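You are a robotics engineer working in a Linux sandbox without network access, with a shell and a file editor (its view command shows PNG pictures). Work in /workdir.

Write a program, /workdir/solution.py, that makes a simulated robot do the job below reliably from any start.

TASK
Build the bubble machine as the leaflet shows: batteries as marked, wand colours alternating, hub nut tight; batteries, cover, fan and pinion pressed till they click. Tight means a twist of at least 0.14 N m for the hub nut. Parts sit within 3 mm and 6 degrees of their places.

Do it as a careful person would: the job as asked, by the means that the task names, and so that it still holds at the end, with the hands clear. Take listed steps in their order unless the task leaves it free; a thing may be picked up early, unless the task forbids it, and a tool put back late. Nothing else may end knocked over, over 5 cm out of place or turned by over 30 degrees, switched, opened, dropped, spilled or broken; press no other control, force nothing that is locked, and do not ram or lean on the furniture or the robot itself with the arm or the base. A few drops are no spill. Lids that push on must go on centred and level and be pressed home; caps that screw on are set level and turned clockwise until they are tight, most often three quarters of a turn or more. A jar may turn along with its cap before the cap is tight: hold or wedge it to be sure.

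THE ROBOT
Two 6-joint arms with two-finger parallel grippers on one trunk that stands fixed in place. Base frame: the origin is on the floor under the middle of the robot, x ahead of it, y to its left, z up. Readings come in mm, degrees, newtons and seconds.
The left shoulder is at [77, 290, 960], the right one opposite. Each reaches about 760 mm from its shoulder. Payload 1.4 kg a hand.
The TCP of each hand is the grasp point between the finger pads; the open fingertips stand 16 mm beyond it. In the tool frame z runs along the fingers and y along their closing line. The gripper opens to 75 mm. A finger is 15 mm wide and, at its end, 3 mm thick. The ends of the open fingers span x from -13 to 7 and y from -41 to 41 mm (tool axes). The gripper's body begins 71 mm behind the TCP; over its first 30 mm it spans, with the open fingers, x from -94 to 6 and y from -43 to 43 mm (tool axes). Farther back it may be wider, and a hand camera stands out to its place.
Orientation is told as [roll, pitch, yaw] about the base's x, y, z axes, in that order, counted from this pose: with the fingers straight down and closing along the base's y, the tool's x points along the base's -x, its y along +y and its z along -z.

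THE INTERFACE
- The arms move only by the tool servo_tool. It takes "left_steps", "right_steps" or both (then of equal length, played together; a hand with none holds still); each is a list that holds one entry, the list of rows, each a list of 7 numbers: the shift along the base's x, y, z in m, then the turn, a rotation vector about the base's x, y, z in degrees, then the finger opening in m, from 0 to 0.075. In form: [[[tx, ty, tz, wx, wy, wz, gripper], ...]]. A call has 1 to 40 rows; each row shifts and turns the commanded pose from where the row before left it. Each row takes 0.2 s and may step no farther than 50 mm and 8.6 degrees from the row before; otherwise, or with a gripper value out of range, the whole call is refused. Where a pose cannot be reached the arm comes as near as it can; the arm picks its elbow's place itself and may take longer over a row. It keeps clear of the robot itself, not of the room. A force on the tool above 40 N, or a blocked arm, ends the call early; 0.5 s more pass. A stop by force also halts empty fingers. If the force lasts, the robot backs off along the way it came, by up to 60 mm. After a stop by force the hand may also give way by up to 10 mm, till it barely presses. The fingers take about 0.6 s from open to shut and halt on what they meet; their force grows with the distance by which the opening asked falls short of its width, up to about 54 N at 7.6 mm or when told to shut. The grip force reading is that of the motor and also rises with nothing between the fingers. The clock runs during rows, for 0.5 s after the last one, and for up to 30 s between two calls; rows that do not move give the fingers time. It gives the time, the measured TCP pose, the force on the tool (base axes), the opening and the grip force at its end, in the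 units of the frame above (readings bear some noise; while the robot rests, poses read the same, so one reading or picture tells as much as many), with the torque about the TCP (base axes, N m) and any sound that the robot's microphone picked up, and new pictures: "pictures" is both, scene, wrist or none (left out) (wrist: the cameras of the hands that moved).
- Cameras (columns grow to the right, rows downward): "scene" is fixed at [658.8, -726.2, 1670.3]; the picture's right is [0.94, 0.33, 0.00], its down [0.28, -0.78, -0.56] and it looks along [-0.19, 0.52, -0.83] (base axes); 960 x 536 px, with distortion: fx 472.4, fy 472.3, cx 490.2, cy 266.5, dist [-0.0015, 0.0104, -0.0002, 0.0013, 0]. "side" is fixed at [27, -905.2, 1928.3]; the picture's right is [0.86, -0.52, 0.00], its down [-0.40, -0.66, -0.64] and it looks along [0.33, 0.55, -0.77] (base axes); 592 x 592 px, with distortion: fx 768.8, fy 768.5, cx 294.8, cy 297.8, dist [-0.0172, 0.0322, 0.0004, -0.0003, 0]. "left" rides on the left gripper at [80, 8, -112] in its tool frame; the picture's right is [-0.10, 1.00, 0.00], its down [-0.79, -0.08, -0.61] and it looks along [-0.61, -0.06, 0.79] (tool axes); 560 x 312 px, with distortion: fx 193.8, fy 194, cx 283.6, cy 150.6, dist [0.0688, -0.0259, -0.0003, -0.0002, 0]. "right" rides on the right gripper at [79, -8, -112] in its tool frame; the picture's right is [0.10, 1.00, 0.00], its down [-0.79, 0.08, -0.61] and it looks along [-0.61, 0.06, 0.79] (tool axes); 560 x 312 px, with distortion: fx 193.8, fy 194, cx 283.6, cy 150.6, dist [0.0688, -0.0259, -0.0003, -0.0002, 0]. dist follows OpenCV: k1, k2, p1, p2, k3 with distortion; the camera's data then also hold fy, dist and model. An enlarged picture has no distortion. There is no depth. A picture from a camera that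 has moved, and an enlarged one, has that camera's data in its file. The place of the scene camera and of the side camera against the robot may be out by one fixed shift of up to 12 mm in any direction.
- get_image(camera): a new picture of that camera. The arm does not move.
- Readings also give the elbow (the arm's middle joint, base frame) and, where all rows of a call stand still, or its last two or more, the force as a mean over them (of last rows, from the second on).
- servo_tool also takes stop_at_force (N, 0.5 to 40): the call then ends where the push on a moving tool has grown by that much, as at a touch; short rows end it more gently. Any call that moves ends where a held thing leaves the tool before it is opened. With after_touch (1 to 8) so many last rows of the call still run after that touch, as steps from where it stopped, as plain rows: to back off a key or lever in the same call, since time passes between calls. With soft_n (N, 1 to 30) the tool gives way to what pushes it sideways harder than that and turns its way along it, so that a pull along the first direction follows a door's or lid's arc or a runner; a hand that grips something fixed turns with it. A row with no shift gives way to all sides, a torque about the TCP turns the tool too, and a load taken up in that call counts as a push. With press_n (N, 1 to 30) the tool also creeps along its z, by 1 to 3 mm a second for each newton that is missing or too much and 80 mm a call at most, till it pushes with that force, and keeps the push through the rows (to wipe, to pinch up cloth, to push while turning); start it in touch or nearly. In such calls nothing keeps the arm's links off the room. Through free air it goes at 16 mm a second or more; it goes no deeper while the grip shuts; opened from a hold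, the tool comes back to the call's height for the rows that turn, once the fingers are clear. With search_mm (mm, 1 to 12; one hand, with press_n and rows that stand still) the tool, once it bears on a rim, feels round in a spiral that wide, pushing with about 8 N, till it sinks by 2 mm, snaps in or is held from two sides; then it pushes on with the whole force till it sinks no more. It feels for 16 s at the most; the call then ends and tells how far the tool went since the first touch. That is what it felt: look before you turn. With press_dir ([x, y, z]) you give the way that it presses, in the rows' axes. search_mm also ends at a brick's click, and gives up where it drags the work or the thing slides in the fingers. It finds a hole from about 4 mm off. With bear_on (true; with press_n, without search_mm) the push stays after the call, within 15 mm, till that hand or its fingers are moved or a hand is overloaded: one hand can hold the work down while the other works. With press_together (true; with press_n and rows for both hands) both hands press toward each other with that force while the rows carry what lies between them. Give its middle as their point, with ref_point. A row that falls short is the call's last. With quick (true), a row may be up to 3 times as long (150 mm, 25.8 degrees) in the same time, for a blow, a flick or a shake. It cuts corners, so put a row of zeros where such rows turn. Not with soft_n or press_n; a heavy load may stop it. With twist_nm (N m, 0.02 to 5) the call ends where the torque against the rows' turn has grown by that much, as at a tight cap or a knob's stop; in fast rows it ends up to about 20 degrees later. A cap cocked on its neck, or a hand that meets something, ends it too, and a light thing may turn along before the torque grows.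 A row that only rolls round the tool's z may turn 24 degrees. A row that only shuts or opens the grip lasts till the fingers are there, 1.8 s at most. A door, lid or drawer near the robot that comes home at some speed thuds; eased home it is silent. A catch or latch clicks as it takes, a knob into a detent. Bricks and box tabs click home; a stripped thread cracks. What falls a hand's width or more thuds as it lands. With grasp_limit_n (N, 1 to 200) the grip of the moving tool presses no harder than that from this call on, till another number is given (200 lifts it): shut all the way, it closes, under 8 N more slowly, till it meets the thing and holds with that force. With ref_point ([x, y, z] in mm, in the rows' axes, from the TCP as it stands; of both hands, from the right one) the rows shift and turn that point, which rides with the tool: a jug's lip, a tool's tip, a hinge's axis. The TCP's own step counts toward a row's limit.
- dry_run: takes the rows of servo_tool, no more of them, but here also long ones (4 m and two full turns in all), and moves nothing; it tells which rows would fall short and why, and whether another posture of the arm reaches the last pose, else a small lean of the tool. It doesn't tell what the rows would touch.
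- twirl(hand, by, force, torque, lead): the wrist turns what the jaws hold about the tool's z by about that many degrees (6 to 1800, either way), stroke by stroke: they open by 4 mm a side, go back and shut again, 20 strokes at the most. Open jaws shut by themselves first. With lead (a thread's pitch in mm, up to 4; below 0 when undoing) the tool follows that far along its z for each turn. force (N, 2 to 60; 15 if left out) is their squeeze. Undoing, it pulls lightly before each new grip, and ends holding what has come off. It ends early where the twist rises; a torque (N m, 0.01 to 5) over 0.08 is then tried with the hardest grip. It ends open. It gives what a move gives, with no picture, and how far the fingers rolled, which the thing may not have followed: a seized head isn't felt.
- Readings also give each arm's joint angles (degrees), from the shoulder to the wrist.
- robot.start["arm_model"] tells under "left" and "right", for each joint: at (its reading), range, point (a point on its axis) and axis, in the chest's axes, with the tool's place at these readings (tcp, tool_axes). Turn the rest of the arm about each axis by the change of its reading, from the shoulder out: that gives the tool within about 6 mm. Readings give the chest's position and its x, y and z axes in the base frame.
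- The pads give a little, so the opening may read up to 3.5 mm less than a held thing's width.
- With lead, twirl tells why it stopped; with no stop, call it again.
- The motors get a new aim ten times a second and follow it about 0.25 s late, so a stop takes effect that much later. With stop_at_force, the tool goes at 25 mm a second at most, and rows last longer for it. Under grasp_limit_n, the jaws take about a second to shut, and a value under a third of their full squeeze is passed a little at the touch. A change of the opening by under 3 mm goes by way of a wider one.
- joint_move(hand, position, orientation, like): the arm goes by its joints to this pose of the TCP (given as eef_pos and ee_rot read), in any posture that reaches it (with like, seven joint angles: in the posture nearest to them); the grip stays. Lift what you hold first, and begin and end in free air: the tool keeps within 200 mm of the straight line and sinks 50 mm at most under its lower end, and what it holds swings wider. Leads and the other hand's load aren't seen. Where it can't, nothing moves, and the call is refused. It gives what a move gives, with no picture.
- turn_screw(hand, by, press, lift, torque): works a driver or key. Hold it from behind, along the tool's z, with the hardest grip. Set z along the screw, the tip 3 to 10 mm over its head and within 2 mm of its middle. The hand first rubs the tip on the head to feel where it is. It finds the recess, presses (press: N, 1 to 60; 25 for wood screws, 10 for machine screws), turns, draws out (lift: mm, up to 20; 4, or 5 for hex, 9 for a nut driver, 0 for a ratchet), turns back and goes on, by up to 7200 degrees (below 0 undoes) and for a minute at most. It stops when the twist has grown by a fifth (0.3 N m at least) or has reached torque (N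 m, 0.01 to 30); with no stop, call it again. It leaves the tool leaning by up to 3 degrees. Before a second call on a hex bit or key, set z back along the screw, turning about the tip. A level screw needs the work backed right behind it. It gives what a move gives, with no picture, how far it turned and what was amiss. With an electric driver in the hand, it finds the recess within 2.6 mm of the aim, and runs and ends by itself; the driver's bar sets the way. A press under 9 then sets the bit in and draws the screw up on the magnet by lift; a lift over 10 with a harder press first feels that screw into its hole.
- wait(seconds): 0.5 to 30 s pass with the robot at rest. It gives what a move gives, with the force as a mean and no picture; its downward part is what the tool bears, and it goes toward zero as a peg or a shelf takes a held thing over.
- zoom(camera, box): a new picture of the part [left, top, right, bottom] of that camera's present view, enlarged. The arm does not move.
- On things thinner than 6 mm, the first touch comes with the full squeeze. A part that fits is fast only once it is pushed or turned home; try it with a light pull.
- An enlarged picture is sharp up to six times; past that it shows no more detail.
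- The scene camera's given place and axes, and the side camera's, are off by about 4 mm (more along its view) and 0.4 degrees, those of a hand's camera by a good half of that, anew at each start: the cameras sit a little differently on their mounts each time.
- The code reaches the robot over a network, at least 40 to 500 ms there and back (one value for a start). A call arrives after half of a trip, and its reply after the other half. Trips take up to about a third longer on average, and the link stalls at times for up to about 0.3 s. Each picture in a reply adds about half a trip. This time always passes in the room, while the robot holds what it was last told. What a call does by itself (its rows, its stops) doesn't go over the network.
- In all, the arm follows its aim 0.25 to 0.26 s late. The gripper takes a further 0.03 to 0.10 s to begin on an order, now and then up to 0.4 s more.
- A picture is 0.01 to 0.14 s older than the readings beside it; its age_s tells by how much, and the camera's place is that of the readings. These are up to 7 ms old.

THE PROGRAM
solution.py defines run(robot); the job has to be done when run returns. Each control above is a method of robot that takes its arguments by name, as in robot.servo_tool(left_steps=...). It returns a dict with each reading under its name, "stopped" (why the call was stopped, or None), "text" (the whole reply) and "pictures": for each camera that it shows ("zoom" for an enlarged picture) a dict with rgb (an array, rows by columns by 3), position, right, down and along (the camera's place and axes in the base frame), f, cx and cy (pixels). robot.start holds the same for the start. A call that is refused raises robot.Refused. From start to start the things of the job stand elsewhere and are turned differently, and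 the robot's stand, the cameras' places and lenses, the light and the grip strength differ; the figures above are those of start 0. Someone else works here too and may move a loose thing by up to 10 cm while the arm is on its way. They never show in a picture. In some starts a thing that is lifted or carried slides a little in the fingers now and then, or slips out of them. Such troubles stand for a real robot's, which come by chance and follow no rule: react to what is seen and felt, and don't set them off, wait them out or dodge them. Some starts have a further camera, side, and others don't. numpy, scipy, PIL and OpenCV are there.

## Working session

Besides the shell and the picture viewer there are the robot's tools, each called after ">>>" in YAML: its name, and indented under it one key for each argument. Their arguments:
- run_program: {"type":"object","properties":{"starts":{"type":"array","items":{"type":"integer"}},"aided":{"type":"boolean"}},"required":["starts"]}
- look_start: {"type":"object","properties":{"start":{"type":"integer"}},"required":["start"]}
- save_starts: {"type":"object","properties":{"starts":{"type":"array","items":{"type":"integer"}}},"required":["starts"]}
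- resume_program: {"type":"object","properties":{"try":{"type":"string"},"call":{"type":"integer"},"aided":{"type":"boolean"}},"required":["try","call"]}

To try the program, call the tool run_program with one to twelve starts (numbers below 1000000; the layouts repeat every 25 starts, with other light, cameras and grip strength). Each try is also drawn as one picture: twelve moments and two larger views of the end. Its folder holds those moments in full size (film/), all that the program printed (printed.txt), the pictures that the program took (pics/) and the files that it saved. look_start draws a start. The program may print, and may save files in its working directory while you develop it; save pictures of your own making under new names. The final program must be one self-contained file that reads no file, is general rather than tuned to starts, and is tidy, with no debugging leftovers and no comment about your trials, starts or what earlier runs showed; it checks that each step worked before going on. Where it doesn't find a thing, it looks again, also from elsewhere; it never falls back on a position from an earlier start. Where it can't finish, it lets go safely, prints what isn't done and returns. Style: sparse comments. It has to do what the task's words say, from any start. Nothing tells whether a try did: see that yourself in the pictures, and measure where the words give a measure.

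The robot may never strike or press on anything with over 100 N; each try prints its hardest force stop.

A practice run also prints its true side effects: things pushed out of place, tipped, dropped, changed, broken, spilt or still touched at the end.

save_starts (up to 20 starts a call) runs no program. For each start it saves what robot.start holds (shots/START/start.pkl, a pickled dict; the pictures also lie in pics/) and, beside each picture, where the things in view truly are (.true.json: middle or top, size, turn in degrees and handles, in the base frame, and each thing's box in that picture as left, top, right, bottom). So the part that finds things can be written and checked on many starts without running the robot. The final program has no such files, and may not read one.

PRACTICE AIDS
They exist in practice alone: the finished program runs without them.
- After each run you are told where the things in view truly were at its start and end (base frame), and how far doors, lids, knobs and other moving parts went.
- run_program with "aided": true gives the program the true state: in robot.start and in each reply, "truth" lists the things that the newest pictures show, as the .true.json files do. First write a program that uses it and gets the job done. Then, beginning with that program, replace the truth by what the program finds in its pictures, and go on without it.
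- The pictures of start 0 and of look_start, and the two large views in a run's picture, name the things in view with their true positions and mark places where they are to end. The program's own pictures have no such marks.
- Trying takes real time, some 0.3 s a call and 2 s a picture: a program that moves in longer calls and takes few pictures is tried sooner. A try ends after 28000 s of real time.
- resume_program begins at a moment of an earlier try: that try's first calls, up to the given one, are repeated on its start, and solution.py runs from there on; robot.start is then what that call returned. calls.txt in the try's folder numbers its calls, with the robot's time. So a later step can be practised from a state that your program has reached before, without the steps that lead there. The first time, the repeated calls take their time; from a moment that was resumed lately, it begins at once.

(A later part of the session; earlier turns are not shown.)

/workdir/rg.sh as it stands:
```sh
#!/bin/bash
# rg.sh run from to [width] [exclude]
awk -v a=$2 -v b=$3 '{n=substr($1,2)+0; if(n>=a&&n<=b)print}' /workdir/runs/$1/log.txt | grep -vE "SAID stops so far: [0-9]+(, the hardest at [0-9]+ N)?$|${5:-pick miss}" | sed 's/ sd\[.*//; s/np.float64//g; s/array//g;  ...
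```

>>> run_program:
  starts: [55,82,59,63,67,68,62,69,66,54,61,58]

```text
start 55: the program ran to its end; ended at 1967 s after 1100 calls; force stops 0; side effects: none; picture: runs/027_start55/film.png
truly, at the start (base frame, mm): fan motor middle [413.0, 124.0, 757.0], turned 55.0 degrees; gear motor middle [639.0, -46.0, 758.0], turned 164.0 degrees; fan duct middle [500.0, 208.0, 765.0], turned 153.0 degrees; small gear middle [539.0, 105.0, 749.0], turned -121.0 degrees; large gear middle [634.0, 242.0, 753.0], turned -156.0 degrees; wick holder middle [632.0, -393.0, 755.0], turned 103.0 degrees; foam wick middle [650.0, -228.0, 763.0], turned 12.0 degrees; wand hub middle [775.0, -513.0, 745.0], turned -34.0 degrees; yellow bubble wand middle [366.0, -137.0, 748.0], turned -5.0 degrees; pink bubble wand middle [359.0, -358.0, 748.0], turned -166.0 degrees; yellow bubble wand middle [566.0, -579.0, 748.0], turned 67.0 degrees; pink bubble wand middle [346.0, -213.0, 748.0], turned -73.0 degrees; yellow bubble wand middle [502.0, -387.0, 748.0], turned 132.0 degrees; pink bubble wand middle [353.0, -538.0, 748.0], turned 136.0 degrees; battery middle [472.0, 61.0, 747.0], turned -115.0 degrees; battery middle [356.0, -26.0, 747.0], turned -54.0 degrees
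truly, at the end (base frame, mm): fan motor middle [509.0, -242.0, 776.0], turned 18.0 degrees; gear motor middle [559.0, -155.0, 777.0], turned 74.0 degrees; fan duct middle [510.0, -242.0, 784.0], turned 112.0 degrees; small gear middle [553.0, -180.0, 794.0], turned -91.0 degrees; large gear middle [510.0, -180.0, 798.0], turned 165.0 degrees; wick holder middle [510.0, -118.0, 774.0], turned 123.0 degrees; foam wick middle [511.0, -118.0, 786.0], turned 23.0 degrees; wand hub middle [510.0, -180.0, 816.0], turned -34.0 degrees; yellow bubble wand middle [548.0, -205.0, 822.0], turned -33.0 degrees; pink bubble wand middle [471.0, -155.0, 822.0], turned 148.0 degrees; yellow bubble wand middle [513.0, -134.0, 822.0], turned 87.0 degrees; pink bubble wand middle [551.0, -159.0, 822.0], turned 28.0 degrees; yellow bubble wand middle [469.0, -200.0, 822.0], turned -154.0 degrees; pink bubble wand middle [507.0, -225.0, 822.0], turned -94.0 degrees; battery middle [497.0, -52.0, 768.0], turned -89.0 degrees; battery middle [523.0, -52.0, 768.0], turned -90.0 degrees
The bubble machine is built.
calls 1100 sim 1967 wall 3637 cpu 213

start 82: the program ran to its end; ended at 2050 s after 1236 calls; force stops 0; side effects: none; picture: runs/027_start82/film.png
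truly, at the start (base frame, mm): fan motor middle [672.0, -46.0, 757.0], turned -69.0 degrees; gear motor middle [402.0, 332.0, 758.0], turned -95.0 degrees; fan duct middle [592.0, 310.0, 765.0], turned 133.0 degrees; small gear middle [442.0, 221.0, 749.0], turned 92.0 degrees; large gear middle [350.0, 265.0, 753.0], turned 161.0 degrees; wick holder middle [386.0, -437.0, 755.0], turned 179.0 degrees; foam wick middle [375.0, -257.0, 763.0], turned 32.0 degrees; wand hub middle [559.0, -339.0, 745.0], turned 70.0 degrees; yellow bubble wand middle [336.0, -585.0, 748.0], turned -120.0 degrees; pink bubble wand middle [381.0, -66.0, 748.0], turned -82.0 degrees; yellow bubble wand middle [372.0, -321.0, 748.0], turned 138.0 degrees; pink bubble wand middle [626.0, -458.0, 748.0], turned 66.0 degrees; yellow bubble wand middle [640.0, -204.0, 748.0], turned -138.0 degrees; pink bubble wand middle [475.0, -439.0, 748.0], turned 116.0 degrees; battery middle [463.0, 151.0, 747.0], turned -70.0 degrees; battery middle [349.0, 177.0, 747.0], turned -98.0 degrees
truly, at the end (base frame, mm): fan motor middle [509.0, -142.0, 776.0], turned -80.0 degrees; gear motor middle [559.0, -55.0, 777.0], turned 176.0 degrees; fan duct middle [510.0, -142.0, 784.0], turned 103.0 degrees; small gear middle [552.0, -80.0, 794.0], turned 32.0 degrees; large gear middle [510.0, -80.0, 798.0], turned 91.0 degrees; wick holder middle [510.0, -17.0, 774.0], turned -150.0 degrees; foam wick middle [510.0, -17.0, 786.0], turned 53.0 degrees; wand hub middle [510.0, -80.0, 816.0], turned 88.0 degrees; yellow bubble wand middle [549.0, -104.0, 822.0], turned -33.0 degrees; pink bubble wand middle [550.0, -58.0, 822.0], turned 28.0 degrees; yellow bubble wand middle [469.0, -101.0, 822.0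], turned -151.0 degrees; pink bubble wand middle [470.0, -55.0, 822.0], turned 148.0 degrees; yellow bubble wand middle [511.0, -33.0, 822.0], turned 88.0 degrees; pink bubble wand middle [508.0, -125.0, 822.0], turned -92.0 degrees; battery middle [523.0, 48.0, 768.0], turned -90.0 degrees; battery cover middle [510.0, 48.0, 770.0], turned -90.0 degrees
The bubble machine is built.
calls 1236 sim 2050 wall 4042 cpu 277

start 59: the program ran to its end; ended at 2162 s after 1056 calls; force stops 0; side effects: none; picture: runs/027_start59/film.png
truly, at the start (base frame, mm): fan motor middle [279.0, -102.0, 757.0], turned -89.0 degrees; gear motor middle [558.0, 208.0, 758.0], turned -71.0 degrees; fan duct middle [621.0, 17.0, 765.0], turned -40.0 degrees; small gear middle [617.0, 166.0, 749.0], turned 9.0 degrees; large gear middle [488.0, 152.0, 753.0], turned -88.0 degrees; wick holder middle [560.0, -348.0, 755.0], turned -119.0 degrees; foam wick middle [415.0, -551.0, 763.0], turned -76.0 degrees; wand hub middle [749.0, -347.0, 745.0], turned -68.0 degrees; yellow bubble wand middle [317.0, -7.0, 748.0], turned -34.0 degrees; pink bubble wand middle [475.0, -325.0, 748.0], turned 159.0 degrees; yellow bubble wand middle [387.0, -402.0, 748.0], turned -160.0 degrees; pink bubble wand middle [563.0, -507.0, 748.0], turned 37.0 degrees; yellow bubble wand middle [768.0, -462.0, 748.0], turned -13.0 degrees; pink bubble wand middle [359.0, -623.0, 748.0], turned -101.0 degrees; battery middle [326.0, 164.0, 747.0], turned -93.0 degrees; battery middle [386.0, 133.0, 747.0], turned -93.0 degrees
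truly, at the end (base frame, mm): fan motor middle [460.0, -192.0, 776.0], turned -158.0 degrees; gear motor middle [510.0, -105.0, 777.0], turned -119.0 degrees; fan duct middle [461.0, -192.0, 784.0], turned -39.0 degrees; small gear middle [503.0, -130.0, 794.0], turned -40.0 degrees; large gear middle [460.0, -130.0, 798.0], turned -117.0 degrees; wick holder middle [460.0, -68.0, 774.0], turned -110.0 degrees; foam wick middle [459.0, -68.0, 786.0], turned -15.0 degrees; wand hub middle [460.0, -130.0, 816.0], turned -82.0 degrees; yellow bubble wand middle [502.0, -148.0, 822.0], turned -22.0 degrees; pink bubble wand middle [466.0, -176.0, 822.0], turned -82.0 degrees; yellow bubble wand middle [423.0, -158.0, 822.0], turned -142.0 degrees; pink bubble wand middle [417.0, -112.0, 822.0], turned 157.0 degrees; yellow bubble wand middle [453.0, -85.0, 822.0], turned 98.0 degrees; pink bubble wand middle [496.0, -102.0, 822.0], turned 38.0 degrees; battery middle [447.0, -2.0, 768.0], turned -89.0 degrees; battery middle [473.0, -2.0, 768.0], turned -89.0 degrees
The bubble machine is built.
calls 1056 sim 2162 wall 3670 cpu 203

start 63: the program ran to its end; ended at 1758 s after 1064 calls; force stops 0; side effects: none; picture: runs/027_start63/film.png
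truly, at the start (base frame, mm): fan motor middle [630.0, -35.0, 757.0], turned 91.0 degrees; gear motor middle [656.0, 148.0, 758.0], turned 0.0 degrees; fan duct middle [630.0, 457.0, 765.0], turned 42.0 degrees; small gear middle [517.0, 502.0, 749.0], turned 48.0 degrees; large gear middle [505.0, 153.0, 753.0], turned 18.0 degrees; wick holder middle [417.0, -395.0, 755.0], turned -60.0 degrees; foam wick middle [717.0, -125.0, 763.0], turned -92.0 degrees; wand hub middle [749.0, -309.0, 745.0], turned -30.0 degrees; yellow bubble wand middle [431.0, -297.0, 748.0], turned -92.0 degrees; pink bubble wand middle [389.0, -22.0, 748.0], turned 123.0 degrees; yellow bubble wand middle [696.0, -193.0, 748.0], turned 161.0 degrees; pink bubble wand middle [568.0, -353.0, 748.0], turned -179.0 degrees; yellow bubble wand middle [523.0, -492.0, 748.0], turned -97.0 degrees; pink bubble wand middle [371.0, -197.0, 748.0], turned -132.0 degrees; battery middle [331.0, 160.0, 747.0], turned -83.0 degrees; battery middle [425.0, 135.0, 747.0], turned -64.0 degrees
truly, at the end (base frame, mm): fan motor middle [510.0, -143.0, 776.0], turned 62.0 degrees; gear motor middle [559.0, -55.0, 777.0], turned -51.0 degrees; fan duct middle [510.0, -142.0, 784.0], turned 13.0 degrees; small gear middle [553.0, -80.0, 794.0], turned -32.0 degrees; large gear middle [509.0, -80.0, 798.0], turned -1.0 degrees; wick holder middle [510.0, -18.0, 774.0], turned -28.0 degrees; foam wick middle [511.0, -18.0, 786.0], turned -82.0 degrees; wand hub middle [509.0, -80.0, 816.0], turned -27.0 degrees; yellow bubble wand middle [551.0, -101.0, 822.0], turned -26.0 degrees; pink bubble wand middle [548.0, -55.0, 822.0], turned 33.0 degrees; yellow bubble wand middle [471.0, -105.0, 822.0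], turned -147.0 degrees; pink bubble wand middle [469.0, -59.0, 822.0], turned 152.0 degrees; yellow bubble wand middle [507.0, -34.0, 822.0], turned 93.0 degrees; pink bubble wand middle [512.0, -126.0, 822.0], turned -87.0 degrees; battery middle [497.0, 48.0, 768.0], turned -89.0 degrees; battery middle [523.0, 48.0, 768.0], turned -90.0 degrees
The bubble machine is built.
calls 1064 sim 1758 wall 3217 cpu 206

start 67: the program ran to its end; ended at 1796 s after 1053 calls; force stops 0; side effects: none; picture: runs/027_start67/film.png
truly, at the start (base frame, mm): fan motor middle [681.0, 138.0, 757.0], turned 8.0 degrees; gear motor middle [372.0, 245.0, 758.0], turned 14.0 degrees; fan duct middle [678.0, 223.0, 765.0], turned -94.0 degrees; small gear middle [571.0, 269.0, 749.0], turned 138.0 degrees; large gear middle [534.0, 374.0, 753.0], turned -176.0 degrees; wick holder middle [672.0, -146.0, 755.0], turned 109.0 degrees; foam wick middle [415.0, -200.0, 763.0], turned -179.0 degrees; wand hub middle [577.0, -376.0, 745.0], turned 11.0 degrees; yellow bubble wand middle [496.0, -488.0, 748.0], turned -111.0 degrees; pink bubble wand middle [346.0, -352.0, 748.0], turned 117.0 degrees; yellow bubble wand middle [768.0, -298.0, 748.0], turned 106.0 degrees; pink bubble wand middle [438.0, -397.0, 748.0], turned 170.0 degrees; yellow bubble wand middle [716.0, -441.0, 748.0], turned -145.0 degrees; pink bubble wand middle [422.0, -577.0, 748.0], turned -143.0 degrees; battery middle [376.0, 85.0, 747.0], turned -68.0 degrees; battery middle [378.0, 157.0, 747.0], turned -53.0 degrees
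truly, at the end (base frame, mm): fan motor middle [510.0, -141.0, 776.0], turned -10.0 degrees; gear motor middle [560.0, -55.0, 777.0], turned -66.0 degrees; fan duct middle [511.0, -142.0, 784.0], turned -113.0 degrees; small gear middle [553.0, -80.0, 794.0], turned 79.0 degrees; large gear middle [510.0, -80.0, 798.0], turned 136.0 degrees; wick holder middle [510.0, -18.0, 774.0], turned 100.0 degrees; foam wick middle [511.0, -17.0, 786.0], turned -168.0 degrees; wand hub middle [510.0, -80.0, 816.0], turned 32.0 degrees; yellow bubble wand middle [550.0, -102.0, 822.0], turned -29.0 degrees; pink bubble wand middle [469.0, -58.0, 822.0], turned 151.0 degrees; yellow bubble wand middle [509.0, -34.0, 822.0], turned 90.0 degrees; pink bubble wand middle [511.0, -126.0, 822.0], turned -89.0 degrees; yellow bubble wand middle [470.0, -104.0, 822.0], turned -149.0 degrees; pink bubble wand middle [549.0, -56.0, 822.0], turned 32.0 degrees; battery middle [497.0, 48.0, 768.0], turned -90.0 degrees; battery middle [523.0, 48.0, 768.0], turned -90.0 degrees
The bubble machine is built.
calls 1053 sim 1796 wall 3284 cpu 207

start 68: the program ran to its end; ended at 1680 s after 1172 calls; force stops 0; side effects: none; picture: runs/027_start68/film.png
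truly, at the start (base frame, mm): fan motor middle [340.0, 289.0, 757.0], turned -110.0 degrees; gear motor middle [358.0, -70.0, 758.0], turned -85.0 degrees; fan duct middle [451.0, 230.0, 765.0], turned 174.0 degrees; small gear middle [521.0, 347.0, 749.0], turned -59.0 degrees; large gear middle [359.0, 218.0, 753.0], turned 56.0 degrees; wick holder middle [540.0, -298.0, 755.0], turned -62.0 degrees; foam wick middle [535.0, -550.0, 763.0], turned 42.0 degrees; wand hub middle [772.0, -461.0, 745.0], turned 167.0 degrees; yellow bubble wand middle [377.0, -547.0, 748.0], turned -87.0 degrees; pink bubble wand middle [444.0, -396.0, 748.0], turned -36.0 degrees; yellow bubble wand middle [386.0, -303.0, 748.0], turned -93.0 degrees; pink bubble wand middle [605.0, -498.0, 748.0], turned 60.0 degrees; yellow bubble wand middle [366.0, -473.0, 748.0], turned 165.0 degrees; pink bubble wand middle [543.0, -398.0, 748.0], turned 58.0 degrees; battery middle [394.0, 21.0, 747.0], turned -104.0 degrees; battery middle [328.0, 53.0, 747.0], turned -55.0 degrees
truly, at the end (base frame, mm): fan motor middle [510.0, -193.0, 776.0], turned -134.0 degrees; gear motor middle [560.0, -105.0, 777.0], turned -76.0 degrees; fan duct middle [510.0, -193.0, 784.0], turned 131.0 degrees; small gear middle [553.0, -130.0, 794.0], turned -153.0 degrees; large gear middle [510.0, -130.0, 798.0], turned 16.0 degrees; wick holder middle [510.0, -68.0, 774.0], turned -52.0 degrees; foam wick middle [511.0, -67.0, 786.0], turned 105.0 degrees; wand hub middle [511.0, -130.0, 816.0], turned 151.0 degrees; yellow bubble wand middle [550.0, -153.0, 822.0], turned -30.0 degrees; pink bubble wand middle [511.0, -176.0, 822.0], turned -90.0 degrees; yellow bubble wand middle [388.0, -300.0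, 748.0], turned -90.0 degrees; pink bubble wand middle [602.0, -499.0, 748.0], turned 65.0 degrees; yellow bubble wand middle [471.0, -153.0, 822.0], turned -152.0 degrees; pink bubble wand middle [550.0, -107.0, 822.0], turned 31.0 degrees; battery middle [497.0, -2.0, 768.0], turned -91.0 degrees; battery middle [523.0, -2.0, 768.0], turned -90.0 degrees
Not done: fitting the yellow wand and all that follows (the grip missed).
calls 1172 sim 1680 wall 2709 cpu 213

start 62: the program ran to its end; ended at 1621 s after 1099 calls; force stops 0; side effects: none; picture: runs/027_start62/film.png
truly, at the start (base frame, mm): fan motor middle [461.0, 230.0, 757.0], turned -144.0 degrees; gear motor middle [559.0, 344.0, 758.0], turned -30.0 degrees; fan duct middle [697.0, -24.0, 765.0], turned 174.0 degrees; small gear middle [469.0, 437.0, 749.0], turned -70.0 degrees; large gear middle [545.0, 437.0, 753.0], turned 15.0 degrees; wick holder middle [354.0, -127.0, 755.0], turned -38.0 degrees; foam wick middle [538.0, -295.0, 763.0], turned 94.0 degrees; wand hub middle [681.0, -136.0, 745.0], turned 85.0 degrees; yellow bubble wand middle [352.0, -241.0, 748.0], turned 61.0 degrees; pink bubble wand middle [332.0, -419.0, 748.0], turned -81.0 degrees; yellow bubble wand middle [541.0, -464.0, 748.0], turned 107.0 degrees; pink bubble wand middle [395.0, -339.0, 748.0], turned 19.0 degrees; yellow bubble wand middle [734.0, -453.0, 748.0], turned 123.0 degrees; pink bubble wand middle [483.0, -582.0, 748.0], turned -69.0 degrees; battery middle [327.0, 72.0, 747.0], turned -110.0 degrees; battery middle [422.0, 165.0, 747.0], turned -114.0 degrees
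truly, at the end (base frame, mm): fan motor middle [510.0, -142.0, 776.0], turned -164.0 degrees; gear motor middle [560.0, -55.0, 777.0], turned -90.0 degrees; fan duct middle [510.0, -142.0, 784.0], turned 154.0 degrees; small gear middle [553.0, -80.0, 794.0], turned -150.0 degrees; large gear middle [510.0, -81.0, 798.0], turned -45.0 degrees; wick holder middle [511.0, -18.0, 774.0], turned -28.0 degrees; foam wick middle [511.0, -18.0, 786.0], turned 124.0 degrees; wand hub middle [510.0, -80.0, 816.0], turned 31.0 degrees; yellow bubble wand middle [470.0, -59.0, 822.0], turned 151.0 degrees; pink bubble wand middle [509.0, -34.0, 822.0], turned 91.0 degrees; yellow bubble wand middle [511.0, -126.0, 822.0], turned -89.0 degrees; pink bubble wand middle [470.0, -104.0, 822.0], turned -149.0 degrees; yellow bubble wand middle [549.0, -57.0, 822.0], turned 31.0 degrees; pink bubble wand middle [550.0, -102.0, 822.0], turned -29.0 degrees; battery middle [523.0, 48.0, 768.0], turned -90.0 degrees; battery middle [497.0, 48.0, 768.0], turned -89.0 degrees
The bubble machine is built.
calls 1099 sim 1621 wall 3221 cpu 207

start 69: the program ran to its end; ended at 1945 s after 1148 calls; force stops 0; side effects: none; picture: runs/027_start69/film.png
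truly, at the start (base frame, mm): fan motor middle [477.0, 302.0, 757.0], turned -7.0 degrees; gear motor middle [628.0, -243.0, 758.0], turned 145.0 degrees; fan duct middle [408.0, 338.0, 765.0], turned -164.0 degrees; small gear middle [326.0, 11.0, 749.0], turned 4.0 degrees; large gear middle [470.0, 127.0, 753.0], turned 134.0 degrees; wick holder middle [459.0, -498.0, 755.0], turned -130.0 degrees; foam wick middle [527.0, -425.0, 763.0], turned 164.0 degrees; wand hub middle [552.0, -648.0, 745.0], turned -16.0 degrees; yellow bubble wand middle [448.0, -379.0, 748.0], turned -167.0 degrees; pink bubble wand middle [395.0, -248.0, 748.0], turned -45.0 degrees; yellow bubble wand middle [348.0, -385.0, 748.0], turned -11.0 degrees; pink bubble wand middle [329.0, -618.0, 748.0], turned -76.0 degrees; yellow bubble wand middle [369.0, -148.0, 748.0], turned -48.0 degrees; pink bubble wand middle [638.0, -395.0, 748.0], turned 59.0 degrees; battery middle [379.0, 127.0, 747.0], turned -90.0 degrees; battery middle [390.0, 54.0, 747.0], turned -92.0 degrees
truly, at the end (base frame, mm): fan motor middle [508.0, -242.0, 776.0], turned -77.0 degrees; gear motor middle [558.0, -155.0, 777.0], turned -175.0 degrees; fan duct middle [509.0, -243.0, 784.0], turned 107.0 degrees; small gear middle [552.0, -181.0, 794.0], turned -36.0 degrees; large gear middle [509.0, -181.0, 798.0], turned 95.0 degrees; wick holder middle [510.0, -118.0, 774.0], turned -99.0 degrees; foam wick middle [510.0, -118.0, 786.0], turned -155.0 degrees; wand hub middle [509.0, -180.0, 816.0], turned 25.0 degrees; yellow bubble wand middle [506.0, -226.0, 822.0], turned -95.0 degrees; pink bubble wand middle [546.0, -207.0, 822.0], turned -36.0 degrees; yellow bubble wand middle [550.0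, -161.0, 822.0], turned 25.0 degrees; pink bubble wand middle [467.0, -200.0, 822.0], turned -153.0 degrees; yellow bubble wand middle [471.0, -154.0, 822.0], turned 144.0 degrees; pink bubble wand middle [512.0, -135.0, 822.0], turned 86.0 degrees; battery middle [497.0, -52.0, 768.0], turned -90.0 degrees; battery middle [523.0, -53.0, 769.0], turned -91.0 degrees
The bubble machine is built.
calls 1148 sim 1945 wall 3570 cpu 205

start 66: the program ran to its end; ended at 1729 s after 1113 calls; force stops 0; side effects: none; picture: runs/027_start66/film.png
truly, at the start (base frame, mm): fan motor middle [308.0, 2.0, 757.0], turned -34.0 degrees; gear motor middle [261.0, 150.0, 758.0], turned -1.0 degrees; fan duct middle [622.0, 42.0, 765.0], turned 51.0 degrees; small gear middle [402.0, 227.0, 749.0], turned 103.0 degrees; large gear middle [496.0, 200.0, 753.0], turned -129.0 degrees; wick holder middle [673.0, -118.0, 755.0], turned -172.0 degrees; foam wick middle [602.0, -561.0, 763.0], turned -44.0 degrees; wand hub middle [518.0, -433.0, 745.0], turned -140.0 degrees; yellow bubble wand middle [325.0, -86.0, 748.0], turned 139.0 degrees; pink bubble wand middle [302.0, -231.0, 748.0], turned 165.0 degrees; yellow bubble wand middle [323.0, -448.0, 748.0], turned 19.0 degrees; pink bubble wand middle [412.0, -611.0, 748.0], turned 54.0 degrees; yellow bubble wand middle [684.0, -442.0, 748.0], turned -60.0 degrees; pink bubble wand middle [445.0, -323.0, 748.0], turned 180.0 degrees; battery middle [376.0, 137.0, 747.0], turned -91.0 degrees; battery middle [296.0, 64.0, 747.0], turned -108.0 degrees
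truly, at the end (base frame, mm): fan motor middle [460.0, -242.0, 776.0], turned -93.0 degrees; gear motor middle [510.0, -155.0, 777.0], turned -31.0 degrees; fan duct middle [460.0, -242.0, 784.0], turned 31.0 degrees; small gear middle [503.0, -180.0, 794.0], turned 114.0 degrees; large gear middle [460.0, -180.0, 798.0], turned -167.0 degrees; wick holder middle [460.0, -118.0, 774.0], turned 169.0 degrees; foam wick middle [460.0, -118.0, 786.0], turned 17.0 degrees; wand hub middle [460.0, -180.0, 816.0], turned -150.0 degrees; yellow bubble wand middle [420.0, -203.0, 822.0], turned -150.0 degrees; pink bubble wand middle [419.0, -157.0, 822.0], turned 151.0 degrees; yellow bubble wand middle [499.0, -202.0, 822.0], turned -30.0 degrees; pink bubble wand middle [499.0, -156.0, 822.0], turned 30.0 degrees; yellow bubble wand middle [460.0, -134.0, 822.0], turned 89.0 degrees; pink bubble wand middle [460.0, -226.0, 822.0], turned -89.0 degrees; battery middle [447.0, -52.0, 768.0], turned -91.0 degrees; battery middle [473.0, -52.0, 768.0], turned -91.0 degrees
The bubble machine is built.
calls 1113 sim 1729 wall 3333 cpu 211

start 54: the program ran to its end; ended at 2177 s after 1232 calls; force stops 0; side effects: none; picture: runs/027_start54/film.png
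truly, at the start (base frame, mm): fan motor middle [451.0, -7.0, 757.0], turned 13.0 degrees; gear motor middle [618.0, -240.0, 758.0], turned -118.0 degrees; fan duct middle [465.0, 283.0, 765.0], turned -96.0 degrees; small gear middle [338.0, 142.0, 749.0], turned 97.0 degrees; large gear middle [493.0, 203.0, 753.0], turned -74.0 degrees; wick holder middle [539.0, -465.0, 755.0], turned -4.0 degrees; foam wick middle [444.0, -377.0, 763.0], turned 148.0 degrees; wand hub middle [652.0, -579.0, 745.0], turned -61.0 degrees; yellow bubble wand middle [304.0, -213.0, 748.0], turned 62.0 degrees; pink bubble wand middle [540.0, -536.0, 748.0], turned -150.0 degrees; yellow bubble wand middle [304.0, -304.0, 748.0], turned 12.0 degrees; pink bubble wand middle [341.0, -647.0, 748.0], turned -64.0 degrees; yellow bubble wand middle [375.0, -541.0, 748.0], turned -90.0 degrees; pink bubble wand middle [346.0, -411.0, 748.0], turned 106.0 degrees; battery middle [325.0, 77.0, 747.0], turned -85.0 degrees; battery middle [347.0, -55.0, 747.0], turned -102.0 degrees
truly, at the end (base frame, mm): fan motor middle [459.0, -292.0, 776.0], turned -27.0 degrees; gear motor middle [509.0, -205.0, 777.0], turned -68.0 degrees; fan duct middle [460.0, -292.0, 784.0], turned 154.0 degrees; small gear middle [503.0, -230.0, 794.0], turned 47.0 degrees; large gear middle [460.0, -230.0, 798.0], turned -113.0 degrees; wick holder middle [460.0, -168.0, 774.0], turned 56.0 degrees; foam wick middle [460.0, -168.0, 786.0], turned 179.0 degrees; wand hub middle [459.0, -230.0, 816.0], turned -29.0 degrees; yellow bubble wand middle [459.0, -184.0, 822.0], turned 90.0 degrees; pink bubble wand middle [419.0, -208.0, 822.0], turned 152.0 degrees; yellow bubble wand middle [420.0, -253.0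, 822.0], turned -149.0 degrees; pink bubble wand middle [499.0, -206.0, 822.0], turned 31.0 degrees; yellow bubble wand middle [499.0, -252.0, 822.0], turned -29.0 degrees; pink bubble wand middle [460.0, -275.0, 822.0], turned -89.0 degrees; battery middle [447.0, -102.0, 768.0], turned -90.0 degrees; battery middle [473.0, -102.0, 768.0], turned -90.0 degrees
The bubble machine is built.
calls 1232 sim 2177 wall 4219 cpu 311

start 61: the program ran to its end; ended at 1896 s after 1081 calls; force stops 0; side effects: none; picture: runs/027_start61/film.png
truly, at the start (base frame, mm): fan motor middle [614.0, -11.0, 757.0], turned -62.0 degrees; gear motor middle [344.0, 5.0, 758.0], turned 86.0 degrees; fan duct middle [455.0, 202.0, 765.0], turned 90.0 degrees; small gear middle [372.0, 377.0, 749.0], turned -159.0 degrees; large gear middle [627.0, 416.0, 753.0], turned 59.0 degrees; wick holder middle [547.0, -522.0, 755.0], turned 38.0 degrees; foam wick middle [367.0, -205.0, 763.0], turned 153.0 degrees; wand hub middle [536.0, -350.0, 745.0], turned -47.0 degrees; yellow bubble wand middle [288.0, -260.0, 748.0], turned -80.0 degrees; pink bubble wand middle [260.0, -71.0, 748.0], turned -65.0 degrees; yellow bubble wand middle [326.0, -421.0, 748.0], turned -37.0 degrees; pink bubble wand middle [349.0, -652.0, 748.0], turned -22.0 degrees; yellow bubble wand middle [348.0, -575.0, 748.0], turned 68.0 degrees; pink bubble wand middle [385.0, -301.0, 748.0], turned 111.0 degrees; battery middle [302.0, 51.0, 747.0], turned -93.0 degrees; battery middle [480.0, 102.0, 747.0], turned -59.0 degrees
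truly, at the end (base frame, mm): fan motor middle [460.0, -192.0, 776.0], turned -70.0 degrees; gear motor middle [509.0, -105.0, 777.0], turned 85.0 degrees; fan duct middle [460.0, -192.0, 784.0], turned 49.0 degrees; small gear middle [503.0, -130.0, 794.0], turned 129.0 degrees; large gear middle [460.0, -129.0, 798.0], turned 1.0 degrees; wick holder middle [460.0, -68.0, 774.0], turned 69.0 degrees; foam wick middle [460.0, -67.0, 786.0], turned 164.0 degrees; wand hub middle [460.0, -130.0, 816.0], turned -27.0 degrees; yellow bubble wand middle [458.0, -84.0, 822.0], turned 91.0 degrees; pink bubble wand middle [462.0, -176.0, 822.0], turned -89.0 degrees; yellow bubble wand middle [501.0, -150.0, 822.0], turned -27.0 degrees; pink bubble wand middle [498.0, -105.0, 822.0], turned 33.0 degrees; yellow bubble wand middle [421.0, -154.0, 822.0], turned -148.0 degrees; pink bubble wand middle [419.0, -108.0, 822.0], turned 153.0 degrees; battery middle [447.0, -2.0, 768.0], turned -90.0 degrees; battery middle [473.0, -2.0, 768.0], turned -90.0 degrees
The bubble machine is built.
calls 1081 sim 1896 wall 3452 cpu 212

start 58: the program ran to its end; ended at 1703 s after 1113 calls; force stops 0; side effects: none; picture: runs/027_start58/film.png
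truly, at the start (base frame, mm): fan motor middle [697.0, -16.0, 757.0], turned -84.0 degrees; gear motor middle [391.0, 52.0, 758.0], turned -33.0 degrees; fan duct middle [596.0, 196.0, 765.0], turned -67.0 degrees; small gear middle [347.0, 310.0, 749.0], turned -79.0 degrees; large gear middle [686.0, 48.0, 753.0], turned 100.0 degrees; wick holder middle [361.0, -144.0, 755.0], turned -150.0 degrees; foam wick middle [399.0, -346.0, 763.0], turned -103.0 degrees; wand hub middle [687.0, -136.0, 745.0], turned -35.0 degrees; yellow bubble wand middle [369.0, -415.0, 748.0], turned -57.0 degrees; pink bubble wand middle [572.0, -274.0, 748.0], turned -79.0 degrees; yellow bubble wand middle [668.0, -519.0, 748.0], turned 156.0 degrees; pink bubble wand middle [467.0, -395.0, 748.0], turned -69.0 degrees; yellow bubble wand middle [318.0, -244.0, 748.0], turned -45.0 degrees; pink bubble wand middle [448.0, -274.0, 748.0], turned 82.0 degrees; battery middle [496.0, 136.0, 747.0], turned -72.0 degrees; battery middle [405.0, 123.0, 747.0], turned -56.0 degrees
truly, at the end (base frame, mm): fan motor middle [509.0, -142.0, 776.0], turned -95.0 degrees; gear motor middle [559.0, -54.0, 777.0], turned -65.0 degrees; fan duct middle [510.0, -142.0, 784.0], turned -80.0 degrees; small gear middle [553.0, -80.0, 794.0], turned 171.0 degrees; large gear middle [509.0, -80.0, 798.0], turned 92.0 degrees; wick holder middle [510.0, -17.0, 774.0], turned -129.0 degrees; foam wick middle [511.0, -17.0, 786.0], turned -62.0 degrees; wand hub middle [509.0, -80.0, 816.0], turned -88.0 degrees; yellow bubble wand middle [469.0, -58.0, 822.0], turned 150.0 degrees; pink bubble wand middle [508.0, -33.0, 822.0], turned 92.0 degrees; yellow bubble wand middle [548.0, -55.0,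 822.0], turned 33.0 degrees; pink bubble wand middle [550.0, -101.0, 822.0], turned -26.0 degrees; yellow bubble wand middle [511.0, -125.0, 822.0], turned -88.0 degrees; pink bubble wand middle [470.0, -104.0, 822.0], turned -148.0 degrees; battery middle [497.0, 48.0, 768.0], turned -89.0 degrees; battery middle [523.0, 48.0, 768.0], turned -90.0 degrees
The bubble machine is built.
calls 1113 sim 1702 wall 3216 cpu 227
```

```bash
cd /workdir && python sm.py '027_*' 900
```

```text
54: .....|312 pinion:ll !315 not where was ...|504 fan duct:lr .|564 large gear:r !571 not where was ......|814 pink:r px2 ok ...|990 hub nut:r ok sx14 ok |
55: ..|140 cover:l p R(2.3,1,0.62) ..|260 pinion:r p ok |304 fan:lr ......|544 hub: DRAG .......|827 hub nut:r ok sx14 ok |
58: FETCH fan motor 21.33 ........|374 fan duct:l gone fan duct !376 something has been mo .........|724 yellow:rr |749 yellow:r p ok .|844 hub nut:r ok sx14 ok |
59: .|93 battery:l p ok ....|277 fan:r p ok .....|495 hub: DRAG .....|703 yellow:rl !724 the hand does not get |725 yellow:rl ..|825 hub nut:r ok sx14 ok |
61: ..........|416 small gear:l !428DROP ....|598 pink:r px2 ok |665 pink:r !671 not where was ....|826 hub nut:r ok sx14 ok |
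62: ..|171 cover:l !182 the grip missed ...............|737 yellow: DRAG |750 yellow:rr !768DROP ..|853 hub nut:r ok sx14 ok |
63: FETCH yellow 24.74 DRAG FETCH yellow 7.40 ............|522 hub:r DRAG .......|806 hub nut:r ok sx14 ok |
66: ....|197 fan motor:r p ok .|279 fan:lr ........|597 pink:r px2 ok |663 pink:r px2 ok .|761 yellow:rr ..|870 hub nut:r ok sx14 ok |
67: .|89 battery:l !96 not where was ...............|659 yellow: DRAG .|709 yellow: DRAG ..|803 hub nut:r ok sx14 ok |
68: FETCH fan 11.12 ........|370 fan duct:r px10 !486 does not go in ..|582 small gear:lr ..|678 hub: DRAG |691 hub: DRAG |703 hub: DRAG |715 hub:r !718 not where was .....|918 yellow:r !932 the grip missed |939 yellow:r !950 the grip missed |957 yellow:r !972 the grip missed |979 yellow:r !990 the grip missed |997 yellow:r !1007 the grip missed |1014 yellow:r !1024 the grip missed |1031 yellow:r !1042 the grip missed |1049 yellow:r !1062 the grip missed |1069 yellow:r !1079 the grip missed |1086 yellow:r !1096 the grip missed |1103 yellow:r !1113 the grip missed |1120 yellow:r !1130 the grip missed |1137 yellow:r !1151 the grip missed |1158 yellow:r !1168 the grip missed |
69: ..|127 cover:lr !148 the hand does not get |149 cover:lr ..|250 fan motor:lr ....|411 fan duct:lr .........|780 yellow:r p ok .|879 hub nut:r ok sx14 ok |
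82: .|179 battery:l p ok ............|670 pink:r px2 ok |735 pink:lr ..|838 yellow:rr ..|944 hub nut: DRAG |957 hub nut:r ok sx15 ok |
```

```bash
cd /workdir && ./rg.sh 027_start68 918 1010 260 | head -90; ls runs/027_start68 | head; wc -l src/*.py
```

```text
918 locate left 1 #507 0.44 n1641 d[0.7 -0.8 -0.0 0.0 0.5 0.2 ]
918 free #508 0.59 n331 d[-0.1 0.4 0.1 0.3 -0.6 -2.13]
918 RESULT yellow wand [-0.5 0.3 0.1 0.3 -0.6 -2.0] #509 0.56 n334 d[-0.5 0.3 0. -0. -0. -2.02]
918 PLAN yellow wand [('right', 5, (18.1), ([13., 38., 109., 40., -10., 76.]), ([16., 56., 57., 69., 9., -104.]))]
921 locate right 4 #510 0.51 n363 d[-1.3 -2.2 -1.2 -0.2 0.6 0.48]
922 measure yellow wand #511 0.74 n368 d[-0.0 -0.0 -0.9 0.1 -0.0 -0.26]
924 measure yellow wand #512 0.68 n381 d[-0.4 2.4 -0.6 0.4 -0.1 -0.01]
926 measure yellow wand #513 0.69 n388 d[-0.0 0.1 0.1 0.3 -0.2 -0.05]
929 measure yellow wand #514 0.72 n387 d[0.2 0.1 -0.4 0.1 0.1 0.15]
932 gripped 10.9 5 [-0.7 -0.3 0.56]
932 SETBACK the grip missed
935 base #515 0.52 n2510 d[0.2 0.0 0. -0. 0. 0.11]
938 locate right 4 #516 0.35 n674 d[-1.5 0.1 -5.0 -0.0 0.1 0.47]
938 locate right 9 #517 0.35 n671 d[-1.6 0.2 -5.7 -0.0 0.0 0.45]
939 PLAN yellow wand [('right', 5, (18.1), ([11., 37., 111., 39., -5., 78.]), ([18., 58., 54., 73., 4., -105.]))]
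941 locate right 4 #518 0.50 n332 d[2.3 -1.1 2.2 0.1 0.7 0.36]
942 measure yellow wand #519 0.72 n362 d[0.2 1.3 -3.0 0.4 -0.2 -0.12]
944 measure yellow wand #520 0.70 n384 d[-1.1 0.9 -0.2 0.1 -0.3 -0.26]
946 measure yellow wand #521 0.70 n393 d[0.8 0.2 -0.1 0.0 0.0 -0.71]
948 measure yellow wand #522 0.71 n392 d[-0.0 1.2 -0.4 0.0 -0.1 0.93]
950 gripped 10.9 5 [1.2 -0.0 0.16]
950 SETBACK the grip missed
953 base #523 0.53 n2541 d[0.2 0.1 0. -0. 0. 0.09]
956 locate right 4 #524 0.43 n238 d[-3.2 0.4 -4.6 -0.2 -0.0 0.03]
957 PLAN yellow wand [('right', 5, (17.9), ([11., 37., 111., 39., -6., 78.]), ([18., 57., 54., 72., 4., -105.]))]
959 locate right 4 #525 0.55 n336 d[2.0 -0.9 2. 0.2 0.7 0.51]
960 measure yellow wand #526 0.70 n369 d[0.1 1.1 -2.9 0.4 -0.1 -0.34]
962 measure yellow wand #527 0.69 n385 d[-0.1 1.0 -0.1 0.2 -0.3 -0.15]
964 measure yellow wand #528 0.72 n389 d[-0.2 0.1 -0.5 0.0 -0.2 0.03]
968 measure yellow wand #529 0.72 n392 d[-0.0 0.1 -0.1 0.1 0.2 0.65]
972 gripped 10.8 5 [-0.0 0.0 1.23]
972 SETBACK the grip missed
975 base #530 0.52 n2541 d[0.2 0.1 0. -0. 0. 0.09]
978 locate right 4 #531 0.35 n689 d[-1.1 -0.0 -4.8 -0.0 0.0 0.54]
978 locate right 9 #532 0.35 n689 d[-1.1 0.0 -5. -0.0 0.0 0.53]
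979 PLAN yellow wand [('right', 5, (18.0), ([13., 39., 109., 41., -10., 75.]), ([16., 56., 58., 69., 9., -104.]))]
981 locate right 4 #533 0.50 n298 d[1.9 -1.2 1.6 0.5 0.9 0.29]
982 measure yellow wand #534 0.74 n372 d[0.3 0.9 -2.2 0.2 -0.2 -0.05]
984 measure yellow wand #535 0.69 n381 d[-0.7 1.5 -0.3 0.3 -0.0 -0.25]
986 measure yellow wand #536 0.69 n387 d[0.1 -0.4 -0.3 -0.0 -0.1 0.03]
989 measure yellow wand #537 0.64 n387 d[-0.3 0.1 0.1 0.1 -0.3 0.26]
990 gripped 10.8 5 [0.1 -0.0 -0.06]
990 SETBACK the grip missed
993 base #538 0.53 n2537 d[0.2 0.0 0. -0. 0. 0.1 ]
996 locate right 4 #539 0.45 n236 d[-3.5 0.6 -4.8 -0.2 -0.0 0.04]
997 PLAN yellow wand [('right', 5, (17.9), ([11., 36., 111., 38., -6., 79.]), ([18., 57., 54., 72., 4., -106.]))]
999 locate right 4 #540 0.54 n363 d[2.8 -1.0 1.9 0.4 0.7 0.6 ]
1000 measure yellow wand #541 0.70 n371 d[0.1 1.0 -2.5 0.4 -0.1 -0.34]
1002 measure yellow wand #542 0.69 n383 d[-0.7 1. -0.6 0.2 -0.3 -0.24]
1004 measure yellow wand #543 0.73 n391 d[0.0 0.1 -0.2 0.1 -0.0 0.09]
1006 measure yellow wand #544 0.74 n392 d[0.1 -0.0 -0.0 0.0 -0.1 -0.24]
1007 gripped 10.8 5 [-0.2 -0.1 0.79]
1007 SETBACK the grip missed
1010 base #545 0.53 n2533 d[0.2 0.0 0. -0. 0. 0.09]
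calls.txt
film
film.png
log.pkl
log.txt
pics
printed.txt
solution.py
   172 src/a_geom.py
   106 src/b_shape.py
   173 src/c_parts.py
   229 src/d_vision.py
   178 src/e_find.py
   270 src/f_arm.py
   173 src/g_plan.py
   353 src/h_bench.py
   523 src/i_build.py
    99 src/z_dev.py
  2276 total
```

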